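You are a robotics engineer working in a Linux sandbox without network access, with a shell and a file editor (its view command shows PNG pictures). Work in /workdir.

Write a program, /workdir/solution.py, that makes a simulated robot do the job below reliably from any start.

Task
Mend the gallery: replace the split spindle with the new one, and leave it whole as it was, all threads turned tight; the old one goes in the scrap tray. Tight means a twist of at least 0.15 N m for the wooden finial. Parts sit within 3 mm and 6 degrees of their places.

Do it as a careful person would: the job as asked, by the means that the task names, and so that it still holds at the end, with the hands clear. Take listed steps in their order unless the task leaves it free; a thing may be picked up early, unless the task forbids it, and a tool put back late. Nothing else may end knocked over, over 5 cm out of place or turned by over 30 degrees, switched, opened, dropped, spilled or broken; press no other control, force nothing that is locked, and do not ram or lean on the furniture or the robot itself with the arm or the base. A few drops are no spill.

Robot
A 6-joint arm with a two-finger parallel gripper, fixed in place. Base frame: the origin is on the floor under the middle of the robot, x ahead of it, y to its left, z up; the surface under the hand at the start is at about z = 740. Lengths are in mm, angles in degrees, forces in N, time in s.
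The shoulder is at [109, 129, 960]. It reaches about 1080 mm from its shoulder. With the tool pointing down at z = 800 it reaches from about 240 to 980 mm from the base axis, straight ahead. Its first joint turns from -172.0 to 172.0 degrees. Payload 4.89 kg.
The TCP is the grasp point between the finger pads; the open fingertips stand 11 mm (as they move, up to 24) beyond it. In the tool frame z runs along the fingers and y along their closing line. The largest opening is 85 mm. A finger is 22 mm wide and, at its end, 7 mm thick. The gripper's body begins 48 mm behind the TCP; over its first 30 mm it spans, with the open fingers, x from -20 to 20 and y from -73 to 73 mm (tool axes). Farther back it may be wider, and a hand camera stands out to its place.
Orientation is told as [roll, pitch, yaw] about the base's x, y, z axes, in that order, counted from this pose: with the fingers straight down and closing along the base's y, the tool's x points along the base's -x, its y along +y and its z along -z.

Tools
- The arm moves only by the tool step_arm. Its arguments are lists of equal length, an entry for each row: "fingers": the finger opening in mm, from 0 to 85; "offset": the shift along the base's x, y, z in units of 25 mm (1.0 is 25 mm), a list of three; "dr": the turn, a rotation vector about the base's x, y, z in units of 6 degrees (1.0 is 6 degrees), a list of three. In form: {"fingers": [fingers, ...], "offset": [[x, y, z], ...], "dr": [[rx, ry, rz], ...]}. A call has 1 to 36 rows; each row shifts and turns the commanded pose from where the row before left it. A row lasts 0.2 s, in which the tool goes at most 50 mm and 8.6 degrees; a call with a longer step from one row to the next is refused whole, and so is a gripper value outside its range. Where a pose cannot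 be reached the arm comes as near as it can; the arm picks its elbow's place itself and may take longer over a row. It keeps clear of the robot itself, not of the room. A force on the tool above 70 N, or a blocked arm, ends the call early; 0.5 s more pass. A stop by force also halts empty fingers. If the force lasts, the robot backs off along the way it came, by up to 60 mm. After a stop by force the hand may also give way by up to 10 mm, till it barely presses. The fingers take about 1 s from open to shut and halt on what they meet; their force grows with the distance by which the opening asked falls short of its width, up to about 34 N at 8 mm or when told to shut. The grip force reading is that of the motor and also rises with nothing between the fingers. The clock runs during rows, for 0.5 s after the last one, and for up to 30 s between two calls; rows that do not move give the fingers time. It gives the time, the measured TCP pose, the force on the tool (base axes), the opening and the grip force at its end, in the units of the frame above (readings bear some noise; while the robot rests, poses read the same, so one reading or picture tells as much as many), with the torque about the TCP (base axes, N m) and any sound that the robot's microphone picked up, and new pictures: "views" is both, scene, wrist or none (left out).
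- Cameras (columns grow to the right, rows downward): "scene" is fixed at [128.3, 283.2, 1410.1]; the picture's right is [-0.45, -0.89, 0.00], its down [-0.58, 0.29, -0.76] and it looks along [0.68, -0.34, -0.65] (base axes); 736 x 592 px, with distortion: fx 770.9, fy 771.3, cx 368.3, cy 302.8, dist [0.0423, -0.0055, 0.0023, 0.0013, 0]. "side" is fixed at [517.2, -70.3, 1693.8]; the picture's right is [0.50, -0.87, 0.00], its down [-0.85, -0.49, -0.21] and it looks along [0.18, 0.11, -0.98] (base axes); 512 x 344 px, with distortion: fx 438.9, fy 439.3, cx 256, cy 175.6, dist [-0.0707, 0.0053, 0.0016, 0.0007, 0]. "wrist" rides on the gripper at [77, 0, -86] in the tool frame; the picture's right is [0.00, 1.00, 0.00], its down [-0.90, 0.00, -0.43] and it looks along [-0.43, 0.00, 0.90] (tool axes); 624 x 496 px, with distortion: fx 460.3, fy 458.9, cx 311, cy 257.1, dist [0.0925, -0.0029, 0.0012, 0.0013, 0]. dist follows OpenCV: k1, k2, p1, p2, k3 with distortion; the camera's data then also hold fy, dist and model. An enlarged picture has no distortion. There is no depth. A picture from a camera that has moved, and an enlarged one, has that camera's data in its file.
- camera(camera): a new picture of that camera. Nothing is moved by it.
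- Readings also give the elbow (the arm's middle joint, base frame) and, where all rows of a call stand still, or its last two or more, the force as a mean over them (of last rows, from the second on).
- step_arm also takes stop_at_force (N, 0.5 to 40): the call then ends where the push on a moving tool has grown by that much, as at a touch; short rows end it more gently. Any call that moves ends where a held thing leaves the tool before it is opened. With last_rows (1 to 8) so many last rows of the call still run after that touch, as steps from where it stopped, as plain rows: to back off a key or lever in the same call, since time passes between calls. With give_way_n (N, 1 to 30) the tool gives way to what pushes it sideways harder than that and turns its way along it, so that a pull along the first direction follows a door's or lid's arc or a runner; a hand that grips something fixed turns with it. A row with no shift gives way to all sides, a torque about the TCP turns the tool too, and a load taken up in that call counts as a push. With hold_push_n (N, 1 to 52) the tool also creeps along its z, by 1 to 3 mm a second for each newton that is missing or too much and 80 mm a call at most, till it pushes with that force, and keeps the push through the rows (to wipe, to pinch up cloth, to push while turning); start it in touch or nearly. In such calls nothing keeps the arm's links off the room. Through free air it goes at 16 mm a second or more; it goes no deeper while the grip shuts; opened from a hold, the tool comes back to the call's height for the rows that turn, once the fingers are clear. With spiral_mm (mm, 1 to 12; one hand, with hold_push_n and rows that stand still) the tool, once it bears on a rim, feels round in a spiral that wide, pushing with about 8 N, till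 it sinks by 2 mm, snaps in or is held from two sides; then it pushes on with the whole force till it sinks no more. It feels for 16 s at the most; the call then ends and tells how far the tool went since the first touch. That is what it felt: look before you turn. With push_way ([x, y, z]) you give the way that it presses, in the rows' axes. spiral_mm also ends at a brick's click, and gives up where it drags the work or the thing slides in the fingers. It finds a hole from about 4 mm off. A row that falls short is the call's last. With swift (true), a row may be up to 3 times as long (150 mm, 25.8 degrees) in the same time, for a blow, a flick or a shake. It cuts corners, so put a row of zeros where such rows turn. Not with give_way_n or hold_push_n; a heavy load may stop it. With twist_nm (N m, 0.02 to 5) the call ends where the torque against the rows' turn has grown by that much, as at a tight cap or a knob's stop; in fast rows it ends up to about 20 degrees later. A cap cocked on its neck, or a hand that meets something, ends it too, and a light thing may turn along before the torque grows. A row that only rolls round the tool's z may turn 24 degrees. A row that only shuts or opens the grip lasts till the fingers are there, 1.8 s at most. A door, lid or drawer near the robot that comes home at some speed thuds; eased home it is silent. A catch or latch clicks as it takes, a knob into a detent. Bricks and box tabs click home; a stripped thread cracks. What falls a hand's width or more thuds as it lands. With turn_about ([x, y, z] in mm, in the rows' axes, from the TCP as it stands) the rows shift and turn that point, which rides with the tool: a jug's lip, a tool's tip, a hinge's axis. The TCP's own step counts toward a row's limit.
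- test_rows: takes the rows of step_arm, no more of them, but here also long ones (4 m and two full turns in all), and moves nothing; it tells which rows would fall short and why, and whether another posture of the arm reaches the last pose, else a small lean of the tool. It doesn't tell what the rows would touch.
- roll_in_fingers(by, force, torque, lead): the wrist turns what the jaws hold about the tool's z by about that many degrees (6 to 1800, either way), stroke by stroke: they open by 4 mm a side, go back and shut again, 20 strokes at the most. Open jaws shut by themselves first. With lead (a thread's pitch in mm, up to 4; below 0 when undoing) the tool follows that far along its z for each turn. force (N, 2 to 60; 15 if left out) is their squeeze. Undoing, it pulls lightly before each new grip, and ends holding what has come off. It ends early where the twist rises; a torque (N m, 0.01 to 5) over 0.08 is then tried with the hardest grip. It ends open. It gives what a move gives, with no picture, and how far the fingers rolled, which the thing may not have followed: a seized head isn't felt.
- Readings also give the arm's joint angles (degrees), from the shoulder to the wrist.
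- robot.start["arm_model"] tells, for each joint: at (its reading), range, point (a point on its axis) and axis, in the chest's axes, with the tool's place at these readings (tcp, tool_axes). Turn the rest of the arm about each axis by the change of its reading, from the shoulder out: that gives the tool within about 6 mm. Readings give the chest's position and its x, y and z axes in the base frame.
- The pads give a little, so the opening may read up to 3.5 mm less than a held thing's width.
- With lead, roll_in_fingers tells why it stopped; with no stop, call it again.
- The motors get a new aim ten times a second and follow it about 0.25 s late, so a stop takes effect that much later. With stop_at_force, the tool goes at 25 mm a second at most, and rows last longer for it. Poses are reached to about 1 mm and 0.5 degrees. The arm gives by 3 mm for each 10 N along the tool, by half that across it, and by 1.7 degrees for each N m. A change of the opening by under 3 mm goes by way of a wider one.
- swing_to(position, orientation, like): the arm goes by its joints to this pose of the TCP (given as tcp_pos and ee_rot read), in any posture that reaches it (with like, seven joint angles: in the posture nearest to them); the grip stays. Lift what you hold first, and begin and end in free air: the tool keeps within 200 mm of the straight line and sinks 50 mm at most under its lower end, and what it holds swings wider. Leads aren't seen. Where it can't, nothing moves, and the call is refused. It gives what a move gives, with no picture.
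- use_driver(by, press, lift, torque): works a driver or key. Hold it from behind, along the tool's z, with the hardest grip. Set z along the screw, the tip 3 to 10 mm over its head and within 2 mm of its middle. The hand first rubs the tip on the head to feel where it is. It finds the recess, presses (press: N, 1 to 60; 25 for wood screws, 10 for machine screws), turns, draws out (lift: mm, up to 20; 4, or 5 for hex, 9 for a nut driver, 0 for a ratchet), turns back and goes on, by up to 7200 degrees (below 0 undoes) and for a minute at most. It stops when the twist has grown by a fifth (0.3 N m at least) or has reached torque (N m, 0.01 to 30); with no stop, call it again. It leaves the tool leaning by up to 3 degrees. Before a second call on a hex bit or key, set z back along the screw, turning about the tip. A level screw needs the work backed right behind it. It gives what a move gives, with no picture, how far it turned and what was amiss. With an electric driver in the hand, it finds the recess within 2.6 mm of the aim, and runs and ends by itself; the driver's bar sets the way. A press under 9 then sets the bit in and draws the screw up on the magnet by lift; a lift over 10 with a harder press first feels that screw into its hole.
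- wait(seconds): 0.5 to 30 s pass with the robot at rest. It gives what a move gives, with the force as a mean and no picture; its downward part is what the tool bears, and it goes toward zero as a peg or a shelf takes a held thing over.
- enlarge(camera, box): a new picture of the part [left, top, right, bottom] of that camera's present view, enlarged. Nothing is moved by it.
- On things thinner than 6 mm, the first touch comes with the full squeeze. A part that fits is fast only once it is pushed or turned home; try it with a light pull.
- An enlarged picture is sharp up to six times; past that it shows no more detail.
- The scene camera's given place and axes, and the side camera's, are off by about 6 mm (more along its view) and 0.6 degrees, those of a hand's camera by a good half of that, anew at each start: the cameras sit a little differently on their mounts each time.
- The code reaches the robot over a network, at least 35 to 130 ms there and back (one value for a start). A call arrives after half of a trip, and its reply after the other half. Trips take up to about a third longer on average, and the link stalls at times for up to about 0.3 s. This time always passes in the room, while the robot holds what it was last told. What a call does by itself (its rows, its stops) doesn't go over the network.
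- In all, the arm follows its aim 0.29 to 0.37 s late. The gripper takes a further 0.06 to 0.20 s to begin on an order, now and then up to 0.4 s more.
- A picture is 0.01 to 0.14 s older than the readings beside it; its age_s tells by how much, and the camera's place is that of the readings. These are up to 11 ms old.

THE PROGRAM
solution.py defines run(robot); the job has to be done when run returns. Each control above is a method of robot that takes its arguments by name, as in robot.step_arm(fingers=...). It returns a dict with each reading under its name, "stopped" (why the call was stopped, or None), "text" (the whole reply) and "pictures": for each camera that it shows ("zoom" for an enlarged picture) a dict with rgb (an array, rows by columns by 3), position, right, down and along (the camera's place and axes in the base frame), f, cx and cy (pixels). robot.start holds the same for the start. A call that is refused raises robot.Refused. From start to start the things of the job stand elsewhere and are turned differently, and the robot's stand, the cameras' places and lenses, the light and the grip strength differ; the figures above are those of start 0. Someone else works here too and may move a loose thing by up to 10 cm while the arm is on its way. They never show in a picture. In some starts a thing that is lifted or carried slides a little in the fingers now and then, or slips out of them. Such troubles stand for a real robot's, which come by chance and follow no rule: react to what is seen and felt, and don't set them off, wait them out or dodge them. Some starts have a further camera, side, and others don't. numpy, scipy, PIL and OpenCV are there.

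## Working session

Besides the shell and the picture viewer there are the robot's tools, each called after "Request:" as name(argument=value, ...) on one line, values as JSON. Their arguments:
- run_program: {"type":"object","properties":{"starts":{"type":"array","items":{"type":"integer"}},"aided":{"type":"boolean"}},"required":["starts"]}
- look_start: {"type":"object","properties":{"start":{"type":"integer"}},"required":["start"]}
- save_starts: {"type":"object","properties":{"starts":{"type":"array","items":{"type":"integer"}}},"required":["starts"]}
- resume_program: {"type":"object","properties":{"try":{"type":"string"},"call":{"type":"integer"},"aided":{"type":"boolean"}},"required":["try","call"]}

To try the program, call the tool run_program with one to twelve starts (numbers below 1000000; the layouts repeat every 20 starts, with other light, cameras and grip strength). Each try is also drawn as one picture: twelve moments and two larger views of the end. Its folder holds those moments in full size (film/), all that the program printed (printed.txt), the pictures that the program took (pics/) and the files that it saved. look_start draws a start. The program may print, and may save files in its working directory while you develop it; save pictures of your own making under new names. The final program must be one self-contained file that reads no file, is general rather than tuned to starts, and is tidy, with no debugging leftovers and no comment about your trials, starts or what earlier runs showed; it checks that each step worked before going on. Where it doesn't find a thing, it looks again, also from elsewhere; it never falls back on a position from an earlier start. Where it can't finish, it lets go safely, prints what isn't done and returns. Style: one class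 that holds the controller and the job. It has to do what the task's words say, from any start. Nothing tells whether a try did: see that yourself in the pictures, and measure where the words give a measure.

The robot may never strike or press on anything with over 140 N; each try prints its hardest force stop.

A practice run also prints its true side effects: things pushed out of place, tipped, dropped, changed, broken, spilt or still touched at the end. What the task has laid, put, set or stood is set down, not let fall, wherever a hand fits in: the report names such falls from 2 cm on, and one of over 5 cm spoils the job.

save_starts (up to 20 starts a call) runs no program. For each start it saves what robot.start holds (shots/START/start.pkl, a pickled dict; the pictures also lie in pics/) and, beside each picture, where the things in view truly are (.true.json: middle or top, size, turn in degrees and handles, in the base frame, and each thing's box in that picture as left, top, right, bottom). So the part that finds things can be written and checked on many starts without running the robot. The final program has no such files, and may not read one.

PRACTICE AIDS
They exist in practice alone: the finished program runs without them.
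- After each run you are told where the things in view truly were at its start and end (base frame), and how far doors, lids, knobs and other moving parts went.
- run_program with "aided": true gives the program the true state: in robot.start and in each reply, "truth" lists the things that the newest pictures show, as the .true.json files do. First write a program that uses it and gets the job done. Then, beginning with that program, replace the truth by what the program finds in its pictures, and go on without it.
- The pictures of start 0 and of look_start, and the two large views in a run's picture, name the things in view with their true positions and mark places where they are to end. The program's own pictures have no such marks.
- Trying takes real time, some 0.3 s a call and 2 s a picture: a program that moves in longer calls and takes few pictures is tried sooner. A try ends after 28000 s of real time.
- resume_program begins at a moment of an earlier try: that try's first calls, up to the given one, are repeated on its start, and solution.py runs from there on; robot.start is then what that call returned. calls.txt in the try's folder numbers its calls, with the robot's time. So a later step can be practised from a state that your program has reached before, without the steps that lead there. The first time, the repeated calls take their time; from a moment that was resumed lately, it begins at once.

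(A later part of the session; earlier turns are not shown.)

```bash
cd /workdir; cat > dev/iv.sh <<'EOF'
#!/bin/sh
for d in /workdir/runs/$1_start*; do echo "== $(basename $d)"; grep -E 'INJECT|LANDED|FAILED|^[a-zA-Z][a-z ]*: |STOP' $d/log.txt | grep -v slipped | sed 's/\.\([] ]\)/\1/g; s/  */ /g' | awk '!s[$0]++' | cut -c1-${2:-220}; done
EOF
sh dev/iv.sh 018
```

```text
== 018_start200
INJECT take off the left finial at part [-107.7 -28 144 ] y-150.8 t0.1
LANDED left finial calls 88-98 truth ['[-109 -64 20] tilt180 yaw-169', '[110 0 135] tilt0 yaw0'] found loose mid [-109 -65 35] t0
take off the left finial: there is no place to set the left finial down
STEP take off the left finial FAILED
Withdraw: there is no place to set the left finial down
STEP Withdraw FAILED
Not done: take off the left finial; take off the right finial; take off the hand rail; lay the split spindle in the tray; set the new spindle in; put the hand rail back; screw on the left finial; screw on the right finia
== 018_start201
INJECT take off the left finial at part [-109.4 -27.9 143.9] y-147.5 t0.1
LANDED left finial calls 88-95 truth ['[-108 -54 13] tilt121 yaw-170', '[110 0 135] tilt0 yaw0'] found loose mid [-109 -54 14] t87
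INJECT take off the right finial at part [118.1 -19.2 143.4] y-155.8 t0.1
LANDED right finial calls 217-224 truth ['[ -99 -160 20] tilt0 yaw57', '[181 -82 16] tilt90 yaw-134'] found loose mid [181 -82 16] t90
INJECT take off the hand rail at part [ 10 -140 143.8] y-20.0 t0.0
LANDED hand rail calls 305-315 truth ['[ 4 -97 23] tilt7 yaw-14'] found loose mid [ 3 -97 24] t7
INJECT lay the split spindle in the tray at part [120.8 -62.7 132.4] y77.9 t0.0
LANDED split spindle calls 352-362 truth ['[164 -62 11] tilt91 yaw72'] found loose mid [163 -62 11] t91
lay the split spindle in the tray: a move fell short: stopped in row 5: the force on the tool changed by as much as was asked; the commanded pose now lies on the row's line, as far along as the tool got
lay the split spindle in the tray: there is no room to take the split spindle
STEP lay the split spindle in the tray FAILED
INJECT set the new spindle in at part [-160 -120.1 103.9] y90.0 t0.0
LANDED new spindle calls 426-436 truth ['[-162 -171 19] tilt110 yaw-2', '[151 -86 13] tilt0 yaw-87'] found loose mid [-162 -171 20] t109
INJECT put the hand rail back at part [ 57.6 -15.2 148 ] y-7.8 t0.0
LANDED hand rail calls 505-512 truth ['[ 20 -113 24] tilt172 yaw15'] found loose mid [ 20 -112 25] t9
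put the hand rail back: the hand rail doesn't go in
 STOP step_arm stopped in row 5: it sank and bears again, or is held from two sides; the commanded pose is now the measured one
put the hand rail back: there is no place to set the hand rail down
STEP put the hand rail back FAILED
Withdraw: there is no place to set the hand rail down
STEP Withdraw FAILED
Not done: put the hand rail back; screw on the left finial; screw on the right finial
== 018_start202
INJECT take off the left finial at part [ -0 -140 -2.2] y-180.0 t0.0
LANDED left finial calls 94-104 truth ['[ -0 -140 20] tilt0 yaw135', '[110 -0 135] tilt0 yaw-0'] found loose mid [ -1 -140 20] t0
INJECT take off the right finial at part [122.2 -55.9 143.9] y163.3 t0.0
LANDED right finial calls 181-191 truth ['[ -1 -140 20] tilt0 yaw-75', '[130 -71 12] tilt90 yaw-0'] found loose mid [129 -71 11] t91
INJECT take off the hand rail at part [ 44.4 -35.9 139.6] y0.1 t0.6
LANDED hand rail calls 249-259 truth ['[ 33 -71 24] tilt173 yaw-9'] found loose mid [ 33 -71 24] t8
INJECT lay the split spindle in the tray at part [-61.5 -75.7 102.5] y63.6 t0.0
LANDED split spindle calls 289-299 truth ['[-15 -50 7] tilt91 yaw-101'] found loose mid [-16 -49 6] t87
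lay the split spindle in the tray: there is no room to take the split spindle
STEP lay the split spindle in the tray FAILED
INJECT set the new spindle in at part [-36 0 51.7] y90.0 t0.0
LANDED new spindle calls 348-355 truth ['[-36 0 63] tilt0 yaw-11', '[ -79 -135 13] tilt0 yaw5', '[ 35 286 133] tilt0 yaw-2'] found loose mid [-36 -0 63] t0
INJECT put the hand rail back at part [ 21.9 -15.7 147.5] y-0.0 t0.3
LANDED hand rail calls 400-407 truth ['[ 63 -104 22] tilt7 yaw4'] found loose mid [ 62 -104 24] t8
 STOP step_arm stopped in row 5: it sank and bears again, or is held from two sides; the commanded pose is now the measured one
INJECT screw on the left finial at part [ -21.5 -127 145 ] y63.1 t0.0
LANDED left finial calls 452-462 truth ['[ -5 -75 12] tilt90 yaw-10', '[ 139 -140 20] tilt0 yaw-117'] found loose mid [ -6 -75 13] t92
screw on the left finial: the left finial can't be taken the right way
STEP screw on the left finial FAILED
INJECT screw on the right finial at part [121.1 -55.9 145 ] y163.3 t0.0
LANDED right finial calls 852-862 truth ['[ 21 -152 12] tilt90 yaw180', '[121 -66 20] tilt0 yaw-44'] found loose mid [121 -66 20] t0
 STOP step_arm stopped in row 10: the torque grew by the amount asked; the commanded pose is now the measured one
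 STOP roll_in_fingers the twist at the wrist rose to the torque asked for
== 018_start204
INJECT take off the left finial at part [-102 -112.1 143.9] y-172.1 t0.0
LANDED left finial calls 88-98 truth ['[-103 -71 19] tilt0 yaw120', '[110 0 134] tilt0 yaw0'] found loose mid [-103 -70 21] t0
INJECT take off the right finial at part [109.7 -69.7 143.6] y146.8 t0.0
LANDED right finial calls 175-185 truth ['[-100 -140 19] tilt0 yaw-150', '[109 -59 19] tilt0 yaw139'] found loose mid [109 -58 21] t0
INJECT take off the hand rail at part [ 0.7 -0.1 112.2] y-0.0 t0.0
LANDED hand rail calls 217-224 truth ['[ -0 -1 107] tilt0 yaw0'] found loose mid [ 0 0 107] t0
INJECT lay the split spindle in the tray at part [184.8 -55.8 132.9] y77.3 t0.0
LANDED split spindle calls 254-264 truth ['[147 -65 6] tilt91 yaw70'] found loose mid [147 -65 8] t89
INJECT set the new spindle in at part [-36 -0 80] y90.0 t0.0
LANDED new spindle calls 314-321 truth ['[-36 0 62] tilt0 yaw45', '[ 68 322 132] tilt0 yaw13', '[240 -69 12] tilt0 yaw0'] found loose mid [-36 0 63] t0
INJECT put the hand rail back at part [ 0 -0.1 109.8] y-0.0 t0.0
LANDED hand rail calls 368-375 truth ['[ -0 0 107] tilt0 yaw0'] found loose mid [ 0 1 107] t0
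 STOP step_arm stopped in row 5: it sank and bears again, or is held from two sides; the commanded pose is now the measured one
 STOP step_arm stopped in row 10: the torque grew by the amount asked; the commanded pose is now the measured one
 STOP roll_in_fingers the twist at the wrist rose to the torque asked for
INJECT screw on the right finial at part [ 109.4 -141.1 48.7] y90.0 t0.0
LANDED right finial calls 479-489 truth ['[-110 0 134] tilt0 yaw-107', '[ 109 -142 19] tilt0 yaw124'] found loose mid [ 109 -142 20] t0
== 018_start205
INJECT take off the left finial at part [-107.2 -40 144.2] y-143.5 t0.0
LANDED left finial calls 91-101 truth ['[-131 -88 12] tilt90 yaw-116', '[110 1 135] tilt0 yaw0'] found loose mid [-131 -88 12] t90
INJECT take off the right finial at part [ 110 -140 73.4] y90.0 t0.0
LANDED right finial calls 227-237 truth ['[-101 -140 20] tilt0 yaw135', '[ 74 -126 13] tilt124 yaw123'] found loose mid [ 74 -126 13] t122
INJECT take off the hand rail at part [ 20 -90 50] y-0.0 t0.0
LANDED hand rail calls 319-329 truth ['[ 18 -89 7] tilt0 yaw0'] found loose mid [ 19 -89 8] t0
INJECT lay the split spindle in the tray at part [ 45.4 -22.5 133.8] y47.5 t0.0
LANDED split spindle calls 358-368 truth ['[ 52 -52 7] tilt91 yaw97'] found loose mid [ 52 -52 6] t91
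lay the split spindle in the tray: there is no room to take the split spindle
STEP lay the split spindle in the tray FAILED
INJECT set the new spindle in at part [-139.2 -100.4 130 ] y89.8 t0.0
LANDED new spindle calls 413-423 truth ['[-171 -45 7] tilt91 yaw11', '[131 254 133] tilt0 yaw-11', '[240 -69 13] tilt0 yaw0'] found loose mid [-171 -45 8] t92
 STOP step_arm stopped in row 1: the held thing left the tool; the commanded pose is now the measured one
set the new spindle in: the fingers missed the new spindle
INJECT put the hand rail back at part [ 10.2 -44.2 147.3] y0.3 t1.1
LANDED hand rail calls 509-516 truth ['[ 18 -87 7] tilt0 yaw1'] found loose mid [ 18 -87 7] t0
INJECT screw on the left finial at part [-104.5 -84.3 145 ] y-177.4 t0.0
LANDED left finial calls 560-570 truth ['[ -68 -124 12] tilt90 yaw66', '[ 110 -140 20] tilt0 yaw-75'] found loose mid [ -67 -124 13] t89
 STOP step_arm stopped in row 5: it sank and bears again, or is held from two sides; the commanded pose is now the measured one
 STOP step_arm stopped in row 10: the torque grew by the amount asked; the commanded pose is now the measured one
 STOP roll_in_fingers the twist at the wrist rose to the torque asked for
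INJECT screw on the right finial at part [110.8 -88.2 145 ] y137.8 t0.0
LANDED right finial calls 669-679 truth ['[-110 -0 135] tilt0 yaw61', '[111 -96 20] tilt0 yaw-25'] found loose mid [111 -97 20] t0
== 018_start207
INJECT take off the left finial at part [-100 -140 73.5] y-180.0 t0.0
LANDED left finial calls 88-98 truth ['[-100 -139 20] tilt0 yaw149', '[110 0 135] tilt0 yaw0'] found loose mid [-100 -139 21] t0
take off the left finial: the left finial has been moved
INJECT take off the right finial at part [ 110 -140.1 12.6] y90.0 t0.0
LANDED right finial calls 196-206 truth ['[-100 -140 20] tilt0 yaw-120', '[ 109 -140 20] tilt0 yaw50'] found loose mid [ 109 -140 21] t0
INJECT take off the hand rail at part [ 19.9 -90 21.5] y0.0 t0.0
LANDED hand rail calls 245-255 truth ['[ 19 -90 7] tilt0 yaw0'] found loose mid [ 20 -90 7] t0
lay the split spindle in the tray: there is no room to reach into the tray
INJECT lay the split spindle in the tray at part [240 -72.1 123.7] y90.0 t0.0
LANDED split spindle calls 290-300 truth ['[ 264 -105 22] tilt71 yaw-5'] found loose mid [ 264 -106 22] t70
INJECT set the new spindle in at part [-159.5 -120.5 24.8] y90.0 t0.0
LANDED new spindle calls 346-356 truth ['[-159 -120 54] tilt0 yaw0', '[ 27 183 133] tilt0 yaw10', '[240 -70 13] tilt0 yaw0'] found loose mid [-159 -120 53] t0
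INJECT put the hand rail back at part [ 21.1 -91.5 23.6] y-0.2 t0.0
LANDED hand rail calls 398-408 truth ['[ 21 -92 7] tilt0 yaw0'] found loose mid [ 21 -92 7] t0
INJECT screw on the left finial at part [-100 -140.9 115 ] y150.0 t0.1
LANDED left finial calls 451-461 truth ['[ -99 -141 20] tilt0 yaw-120', '[ 110 -140 20] tilt0 yaw50'] found loose mid [ -99 -142 21] t0
 STOP step_arm stopped in row 5: it sank and bears again, or is held from two sides; the commanded pose is now the measured one
 STOP step_arm stopped in row 10: the torque grew by the amount asked; the commanded pose is now the measured one
 STOP roll_in_fingers the twist at the wrist rose to the torque asked for
INJECT screw on the right finial at part [ 109.6 -140 55 ] y90.0 t0.0
LANDED right finial calls 535-545 truth ['[-110 -0 135] tilt0 yaw-48', '[ 111 -140 20] tilt0 yaw30'] found loose mid [ 110 -140 21] t0
== 018_start213
INJECT take off the left finial at part [-100 -140 3.8] y180.0 t0.0
LANDED left finial calls 93-103 truth ['[-100 -140 19] tilt0 yaw138', '[110 -0 134] tilt0 yaw-0'] found loose mid [-100 -140 19] t0
INJECT take off the right finial at part [110.4 -26 143.3] y-168.8 t0.2
LANDED right finial calls 180-187 truth ['[-100 -140 19] tilt0 yaw166', '[111 -55 12] tilt118 yaw-171'] found loose mid [111 -55 14] t89
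INJECT take off the hand rail at part [ 20 -90 143.9] y0.0 t0.0
LANDED hand rail calls 245-255 truth ['[ 14 -68 6] tilt0 yaw-6'] found loose mid [ 14 -68 7] t0
take off the hand rail: a move fell short: stopped in row 5: the force on the tool changed by as much as was asked; the commanded pose now lies on the row's line, as far along as the tool got
INJECT lay the split spindle in the tray at part [240 -69.7 132.3] y90.0 t0.0
LANDED split spindle calls 302-312 truth ['[237 -40 10] tilt91 yaw-57'] found loose mid [237 -40 11] t91
INJECT set the new spindle in at part [-160 -121.1 18.4] y90.0 t0.0
LANDED new spindle calls 358-368 truth ['[-160 -120 53] tilt0 yaw-0', '[238 -66 12] tilt0 yaw-0'] found loose mid [-160 -120 54] t0
INJECT put the hand rail back at part [ 0.1 0 123.9] y0.0 t0.0
LANDED hand rail calls 416-423 truth ['[ -0 -0 107] tilt0 yaw-0'] found loose mid [ -0 -0 108] t0
screw on the left finial: the left finial has been moved
INJECT screw on the left finial at part [ -41.1 -162.8 55.1] y90.0 t0.0
LANDED left finial calls 479-489 truth ['[ -41 -163 19] tilt0 yaw149', '[ 110 -140 19] tilt0 yaw-31'] found loose mid [ -41 -163 22] t0
 STOP step_arm stopped in row 5: it sank and bears again, or is held from two sides; the commanded pose is now the measured one
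 STOP step_arm stopped in row 10: the torque grew by the amount asked; the commanded pose is now the measured one
 STOP roll_in_fingers the twist at the wrist rose to the torque asked for
INJECT screw on the right finial at part [ 110.2 -140.1 24.8] y90.0 t0.0
LANDED right finial calls 563-573 truth ['[-110 0 134] tilt0 yaw-92', '[ 111 -140 19] tilt0 yaw-32'] found loose mid [ 111 -141 22] t0
== 018_start214
INJECT take off the left finial at part [-102.9 -93.2 143.9] y-165.6 t0.1
LANDED left finial calls 88-98 truth ['[-106 -62 20] tilt0 yaw99', '[110 0 135] tilt0 yaw0'] found loose mid [-106 -63 21] t0
INJECT take off the right finial at part [ 109.9 -140 27.4] y90.0 t0.0
LANDED right finial calls 179-189 truth ['[-100 -140 20] tilt0 yaw-170', '[ 109 -140 20] tilt0 yaw36'] found loose mid [ 109 -141 21] t0
INJECT take off the hand rail at part [ -0.7 -0 108.2] y0.0 t0.0
LANDED hand rail calls 221-228 truth ['[ 0 -0 108] tilt0 yaw0'] found loose mid [ -0 -0 108] t0
INJECT lay the split spindle in the tray at part [ 46.7 -21.1 132.6] y47.2 t0.0
LANDED split spindle calls 258-268 truth ['[ 4 -69 7] tilt91 yaw-87'] found loose mid [ 3 -69 6] t91
lay the split spindle in the tray: there is no room to take the split spindle
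STEP lay the split spindle in the tray FAILED
INJECT set the new spindle in at part [-160.1 -120.5 77.3] y90.0 t0.0
LANDED new spindle calls 309-319 truth ['[-160 -120 54] tilt0 yaw3', '[ 2 -2 63] tilt4 yaw0', '[240 -70 13] tilt0 yaw0'] found loose mid [-160 -120 53] t0
INJECT put the hand rail back at part [ 20.9 -89.2 23.9] y0.4 t0.1
LANDED hand rail calls 361-371 truth ['[ 21 -89 7] tilt0 yaw0'] found loose mid [ 21 -88 6] t0
INJECT screw on the left finial at part [-100 -140 6.9] y150.0 t0.0
LANDED left finial calls 412-422 truth ['[ -99 -139 20] tilt0 yaw-169', '[ 110 -139 20] tilt0 yaw36'] found loose mid [-100 -139 20] t0
 STOP step_arm stopped in row 5: it sank and bears again, or is held from two sides; the commanded pose is now the measured one
 STOP step_arm stopped in row 10: the torque grew by the amount asked; the commanded pose is now the measured one
 STOP roll_in_fingers the twist at the wrist rose to the torque asked for
INJECT screw on the right finial at part [110.5 -74.5 145 ] y145.7 t0.0
LANDED right finial calls 498-508 truth ['[-110 -0 135] tilt0 yaw-118', '[110 -87 20] tilt0 yaw107'] found loose mid [109 -86 20] t0
 STOP step_arm stopped in row 9: the torque grew by the amount asked; the commanded pose is now the measured one
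```

```bash
cd /workdir && f() { sed 's/ F=\[[^]]*\]//; s/\.\([] ]\)/\1/g; s/  */ /g; s/cpu=.*//; s/t=[0-9.]* //' ; }; echo 202; awk '/INJECT screw on the left/,/FAILED/' runs/018_start202/log.txt | grep -v 'fit share' | grep -v 'measure\[' | head -42 | f | cut -c1-170; echo 200;  awk '/INJECT/,/FAILED/' runs/018_start200/log.txt | head -24 | f | cut -c1-170
```

```text
202
INJECT screw on the left finial at part [ -21.5 -127 145 ] y63.1 t0.0
 SOUND ['heard: thud']
 !start_thread['left finial'] call=450 hand=[ -25.4 -119.3 174.7] y71.2 t0.1 o=33.5 RuntimeError('the left finial slipped from the fingers')
!screw_on['left finial'] call=450 hand=[ -25.4 -119.3 174.7] y71.2 t0.1 o=33.5 RuntimeError('the left finial slipped from the fingers')
screw on the left finial: the left finial slipped from the fingers
 locate['left finial', ''] call=462 hand=[ -5.5 -145.8 200.3] y90.0 t0.3 o=85.6 r= pose=[ -9.2 -95.2 13.2] y-114.7 t91.7 loose 
LANDED left finial calls 452-462 truth ['[ -5 -75 12] tilt90 yaw-10', '[ 139 -140 20] tilt0 yaw-117'] found loose mid [ -6 -75 13] t92
 pick['left finial'] call=470 hand=[ 5.5 -77.3 55 ] y79.9 t15.1 o=23.7 r= pose=[ -3.3 -97.5 36.6] y176.2 t91.7 held 
 held truth wooden finial [ 0 0.3 -0.4] 90 92
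 check_grip[] call=471 hand=[ 5.5 -77.3 55 ] y79.9 t15.1 o=23.7 r= pose=[ -3.3 -97.5 36.6] y176.2 t91.7 held 
 held truth wooden finial [-0.8 0.2 -1 ] 88 90
 check_grip[] call=474 hand=[ 21.5 -153 81.4] y-89.9 t0.3 o=23.7 r= pose=[ 21.6 -132.2 61.7] y-44.9 t89.8 held 
 touch[53, 3] call=476 hand=[ 21 -151.6 32.5] y-89.8 t0.3 o=23.7 r=True 
 let_go[] call=478 hand=[ 20.3 -152 76.8] y-89.8 t0.3 o=36.0 r= 
 park['left finial'] call=478 hand=[ 20.3 -152 76.8] y-89.8 t0.3 o=36.0 r= 
 locate['left finial', ''] call=485 hand=[ 21.4 -222.1 200.6] y90.0 t0.1 o=85.3 r= pose=[ 17.8 -131.1 12.2] y160.7 t90.5 loose 
 pick['left finial'] call=493 hand=[ 20.1 -151.9 50.3] y-89.4 t0.5 o=23.2 r= pose=[ 19.9 -131.1 37 ] y90.6 t90.5 held 
 held truth wooden finial [-0.6 -0.3 -0.1] 90 90
 check_grip[] call=494 hand=[ 20.1 -151.9 50.3] y-89.4 t0.5 o=23.2 r= pose=[ 19.9 -131.1 37 ] y90.6 t90.5 held 
 held truth wooden finial [-0.5 0.2 -1.1] 89 90
 check_grip[] call=497 hand=[ 20.6 -151.6 74.3] y-90.0 t0.0 o=23.2 r= pose=[ 20.6 -130.9 60.8] y-90.0 t90.0 held 
 touch[53, 3] call=499 hand=[ 20.4 -151.8 25.5] y-90.0 t0.1 o=23.2 r=True 
 let_go[] call=501 hand=[ 21.2 -152.2 69.7] y-90.0 t0.1 o=36.8 r= 
 park['left finial'] call=501 hand=[ 21.2 -152.2 69.7] y-90.0 t0.1 o=36.8 r= 
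 locate['left finial', ''] call=508 hand=[ 21.5 -219.8 198.3] y89.9 t0.1 o=84.6 r= pose=[ 19.9 -130.9 11.5] y10.7 t90.4 loose 
 pick['left finial'] call=516 hand=[ 21.9 -152.2 49.3] y-89.9 t0.4 o=23.3 r= pose=[ 21.9 -131 35.6] y63.5 t90.4 held 
 held truth wooden finial [-0.6 -0.1 0.3] 90 90
 check_grip[] call=517 hand=[ 21.9 -152.2 49.3] y-89.9 t0.4 o=23.3 r= pose=[ 21.9 -131 35.6] y63.5 t90.4 held 
 held truth wooden finial [-0.7 -0 0.2] 90 90
 check_grip[] call=520 hand=[ 21.9 -152.2 75.4] y-89.9 t0.2 o=23.3 r= pose=[ 21.8 -131.1 61.5] y-179.9 t90.0 held 
 touch[53, 3] call=522 hand=[ 22.1 -151.5 25.2] y-89.9 t0.2 o=23.3 r=True 
 let_go[] call=524 hand=[ 22.2 -151.2 70.5] y-89.9 t0.1 o=36.9 r= 
 park['left finial'] call=524 hand=[ 22.2 -151.2 70.5] y-89.9 t0.1 o=36.9 r= 
 locate['left finial', ''] call=531 hand=[ 23.3 -219.8 201 ] y90.0 t0.1 o=84.7 r= pose=[ 21.1 -130.9 11.8] y-14.3 t90.0 loose 
 pick['left finial'] call=539 hand=[ 22.3 -151.6 51.3] y-89.9 t0.3 o=22.9 r= pose=[ 22.3 -130 38 ] y71.6 t90.3 held 
 held truth wooden finial [ 0.4 -0.5 -0.2] 90 90
 check_grip[] call=540 hand=[ 22.3 -151.6 51.3] y-89.9 t0.3 o=22.9 r= pose=[ 22.3 -130 38 ] y71.6 t90.3 held 
 held truth wooden finial [-0.1 0 -1.1] 90 90
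 check_grip[] call=543 hand=[ 20.8 -153.1 75.2] y-89.9 t0.1 o=22.9 r= pose=[ 20.8 -131.6 61.9] y135.1 t90.1 held 
 touch[53, 3] call=545 hand=[ 21.3 -152.5 25.4] y-89.9 t0.1 o=22.9 r=True 
 let_go[] call=547 hand=[ 20.6 -151.9 70.4] y-89.9 t0.1 o=36.9 r= 
 park['left finial'] call=547 hand=[ 20.6 -151.9 70.4] y-89.9 t0.1 o=36.9 r= 
200
INJECT take off the left finial at part [-107.7 -28 144 ] y-150.8 t0.1
 SOUND ['heard: thud']
!park['left finial'] call=83 hand=[-106.9 -56.4 173.3] y-157.7 t0.3 o=34.2 RuntimeError('the left finial slipped from the fingers')
take off the left finial: the left finial slipped from the fingers
find_tray[] call=88 hand=[239.3 -69.7 190.7] y90.1 t0.1 o=84.7 r= [240 -70 0] y179.6 t0.0 
 fit share=0.92 moved=[-1.5 -1.8 13.7] turn=[-1.6 0.9 -2.6]
 fit share=0.94 moved=[-1.1 -4.5 13.5] turn=[-1.5 0.9 -1.8]
 fit share=0.94 moved=[-5.8 -5.4 13.4] turn=[-1.4 0.8 -2.5]
 fit share=0.92 moved=[-0 0.1 0.7] turn=[ 0 0 -0]
 measure['left finial', '', ''] call=98 hand=[-110.2 -132.1 198.1] y90.0 t0.1 o=84.7 r=True pose=[-109.3 -64.5 14.4] y43.2 t0.0 loose 
locate['left finial', ''] call=98 hand=[-110.2 -132.1 198.1] y90.0 t0.1 o=84.7 r= pose=[-109.3 -64.5 14.4] y43.2 t0.0 loose 
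LANDED left finial calls 88-98 truth ['[-109 -64 20] tilt180 yaw-169', '[110 0 135] tilt0 yaw0'] found loose mid [-109 -65 35] t0
pick['left finial'] call=106 hand=[-108.5 -63.7 67.8] y90.0 t0.2 o=23.3 r= pose=[-108.6 -64.5 38.2] y90.0 t0.2 held 
 held truth wooden finial [ 0.2 0.1 -14.7] 179 0
 fit share=0.73 moved=[-0.3 -0.1 1.4] turn=[-1 1 0]
check_grip[] call=107 hand=[-108.5 -63.7 67.8] y90.0 t0.2 o=23.3 r= pose=[-108.6 -64.5 38.2] y90.0 t0.2 held 
 held truth wooden finial [ 0.7 0.3 -14.7] 180 0
 fit share=0.41 moved=[ 0.3 -0 1.1] turn=[-0.6 -0.6 -0 ]
 check_grip[] call=111 hand=[-101.1 -139.8 79.8] y179.9 t0.2 o=23.3 r= pose=[-100.2 -139.7 50.2] y179.9 t0.2 held 
 touch[53, 3] call=113 hand=[-100.7 -139.9 43.9] y179.9 t0.2 o=23.3 r=True 
 held truth wooden finial [ 1.2 0.1 -14.6] 179 0
 fit share=0.60 moved=[-0.1 -0.1 0.9] turn=[-0.5 0.5 -0 ]
 check_grip[] call=116 hand=[ -48.4 -168.7 79.7] y90.0 t0.3 o=23.3 r= pose=[ -48.4 -169.4 50.1] y90.0 t0.3 held 
 touch[53, 3] call=118 hand=[ -50.5 -169.2 44 ] y90.1 t0.4 o=23.3 r=True 
```

```bash
cd /workdir && cat > dev/f.sh <<'EOF'
#!/bin/sh
# f.sh run 'from' 'to' n
awk "/$2/,/$3/" /workdir/runs/$1/log.txt | grep -v 'fit share' | grep -v 'measure\[' | head -${4:-20} | sed 's/ F=\[[^]]*\]//; s/\.\([] ]\)/\1/g; s/  */ /g; s/cpu=.*//; s/t=[0-9.]* //; s/RuntimeError//' | cut -c1-170
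EOF
echo 207; sh dev/f.sh 018_start207 'STEP take off the hand' 'INJECT' 8; echo 205;  sh dev/f.sh 018_start205 'LANDED new' 'STEP' 14; echo 213; sh dev/f.sh 018_start213 'LANDED hand' 'STEP' 10; echo 201; sh dev/f.sh 018_start201 'LANDED split' 'STEP' 6; grep -h 'hole' runs/018_start2*/log.txt | awk '{printf "%s ", $3}'; echo; sh dev/f.sh 018_start201 'LANDED left' 'STEP' 60 | grep -E 'pick|park|locate'
```

```text
207
STEP take off the hand rail ok
 pick['split spindle'] call=279 hand=[-34.7 -0.4 121.6] y29.9 t0.0 o=12.8 r= pose=[-35.2 -0.6 35.6] y29.9 t0.0 held 
 held truth split spindle [-0.1 0.8 -0.8] 0 0
 check_grip[] call=280 hand=[-34.7 -0.4 121.6] y29.9 t0.0 o=12.8 r= pose=[-35.2 -0.6 35.6] y29.9 t0.0 held 
 held truth split spindle [ 0.2 -0.1 -0.5] 0 0
 find_tray[] call=284 hand=[240.3 -69.1 188.3] y90.0 t0.1 o=12.8 r= [240 -71.5 0 ] y-179.9 t0.0 
!scrap['split spindle'] call=284 hand=[240.3 -69.1 188.3] y90.0 t0.1 o=12.8 ('there is no room to reach into the tray')
lay the split spindle in the tray: there is no room to reach into the tray
205
LANDED new spindle calls 413-423 truth ['[-171 -45 7] tilt91 yaw11', '[131 254 133] tilt0 yaw-11', '[240 -69 13] tilt0 yaw0'] found loose mid [-171 -45 8] t92
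 STOP step_arm stopped in row 1: the held thing left the tool; the commanded pose is now the measured one
 !pick['new spindle'] call=431 hand=[-164.2 -75.3 38.5] y100.7 t22.7 o=26.0 ('the fingers missed the new spindle')
!put_home['new spindle'] call=431 hand=[-164.2 -75.3 38.5] y100.7 t22.7 o=26.0 ('the fingers missed the new spindle')
set the new spindle in: the fingers missed the new spindle
 locate['new spindle', ''] call=440 hand=[-168.2 -115.4 198.2] y90.0 t0.2 o=84.8 r= pose=[-153.9 -85 9.4] y-77.8 t92.4 loose 
 pick['new spindle'] call=448 hand=[-173.8 -57.3 46.3] y102.9 t31.1 o=13.9 r= pose=[-157.4 -85.6 26.1] y10.6 t92.5 held 
 held truth spindle [ 0.6 0.3 -1.1] 91 93
 check_grip[] call=449 hand=[-173.8 -57.3 46.3] y102.9 t31.1 o=13.9 r= pose=[-157.4 -85.6 26.1] y10.6 t92.5 held 
 held truth spindle [ 0.9 0.5 -0.1] 88 90
 check_grip[] call=453 hand=[ 329.6 -101.3 78.6] y-89.8 t25.0 o=13.9 r= pose=[329.6 -70 56.2] y0.2 t90.0 held 
 touch[53, 3] call=455 hand=[ 332.2 -101.9 30.8] y-89.8 t24.9 o=13.9 r=True 
 let_go[] call=457 hand=[ 331.7 -102 74.3] y-89.8 t24.9 o=25.8 r= 
 park['new spindle'] call=457 hand=[ 331.7 -102 74.3] y-89.8 t24.9 o=25.8 r= 
213
LANDED hand rail calls 245-255 truth ['[ 14 -68 6] tilt0 yaw-6'] found loose mid [ 14 -68 7] t0
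!pick['hand rail'] call=261 hand=[ 79.4 -73.6 33.4] y-5.5 t15.0 o=39.8 ("a move fell short: stopped in row 5: the force on the tool changed by as much as was asked; the c
take off the hand rail: a move fell short: stopped in row 5: the force on the tool changed by as much as was asked; the commanded pose now lies on the row's line, as far 
find_tray[] call=266 hand=[242.3 -69.4 190 ] y90.0 t0.3 o=85.1 r= [240 -70 0] y-0.0 t0.0 
locate['hand rail', ''] call=273 hand=[ 12.4 -136.9 200.5] y90.1 t0.2 o=85.1 r= pose=[ 13.7 -67.7 0.2] y-5.6 t0.0 loose 
 hole 108.0 0.45
 hole 110.0 0.50
 hole 112.0 0.46
pick['hand rail'] call=282 hand=[108.9 -76.8 51.9] y-5.6 t14.7 o=25.9 r= pose=[ 13.9 -67.6 25.2] y-5.6 t0.3 held 
 held truth gallery hand rail [ 0 0.5 -0.7] 0 0
201
LANDED split spindle calls 352-362 truth ['[164 -62 11] tilt91 yaw72'] found loose mid [163 -62 11] t91
 !pick['split spindle'] call=368 hand=[131.2 -61.3 44.8] y-17.9 t14.9 o=26.3 ("a move fell short: stopped in row 5: the force on the tool changed by as much as was asked;
!scrap['split spindle'] call=368 hand=[131.2 -61.3 44.8] y-17.9 t14.9 o=26.3 ("a move fell short: stopped in row 5: the force on the tool changed by as much as was asked;
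lay the split spindle in the tray: a move fell short: stopped in row 5: the force on the tool changed by as much as was asked; the commanded pose now lies on the row's li
 locate['split spindle', ''] call=377 hand=[ 162.1 -133.1 199.8] y90.1 t0.1 o=85.3 r= pose=[119.5 -47.3 10.1] y82.2 t90.6 loose 
 !pick['split spindle'] call=383 hand=[130.9 -59.8 44.9] y-17.7 t15.1 o=26.6 ("a move fell short: stopped in row 5: the force on the tool changed by as much as was asked;
0.88 0.88 0.62 0.86 0.88 0.71 0.90 0.90 0.26 0.87 0.90 0.77 0.89 0.75 0.88 0.88 0.46 0.25 0.55 0.56 0.27 0.54 0.58 1.30 0.94 0.73 0.89 0.65 0.88 0.51 0.45 0.50 0.46 0.89 0.88 0.85 1.11 1.01 1.01 0.88 0.90 0.63 0.88 0.88 0.51 
pick['left finial'] call=103 hand=[-96.5 -52.5 60 ] y-101.9 t26.7 o=23.5 r= pose=[-100.5 -33.3 37.7] y-176.1 t87.6 held 
park['left finial'] call=111 hand=[ 220.1 -159.7 81.6] y-90.0 t24.9 o=37.2 r= 
locate['left finial', ''] call=118 hand=[ 221.1 -230.8 201.2] y89.8 t0.1 o=85.2 r= pose=[ 222.9 -131.6 12.8] y10.6 t90.3 loose 
pick['left finial'] call=126 hand=[ 226.1 -164.7 50.6] y-86.9 t55.3 o=24.1 r= pose=[ 224.4 -131.4 38.7] y72.2 t90.3 held 
park['left finial'] call=134 hand=[-110.5 -182.5 77.9] y89.9 t35.0 o=36.2 r= 
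locate['left finial', ''] call=141 hand=[-110 -239.9 199.8] y90.0 t0.2 o=84.9 r= pose=[-109.9 -169.1 1.1] y91.0 t0.0 loose 
pick['left finial'] call=149 hand=[-109.5 -169.1 55.5] y90.0 t0.1 o=23.6 r= pose=[-109.5 -169.9 26.4] y90.0 t0.1 held 
park['left finial'] call=157 hand=[ -99.5 -159 74.9] y179.8 t0.2 o=36.9 r= 
```

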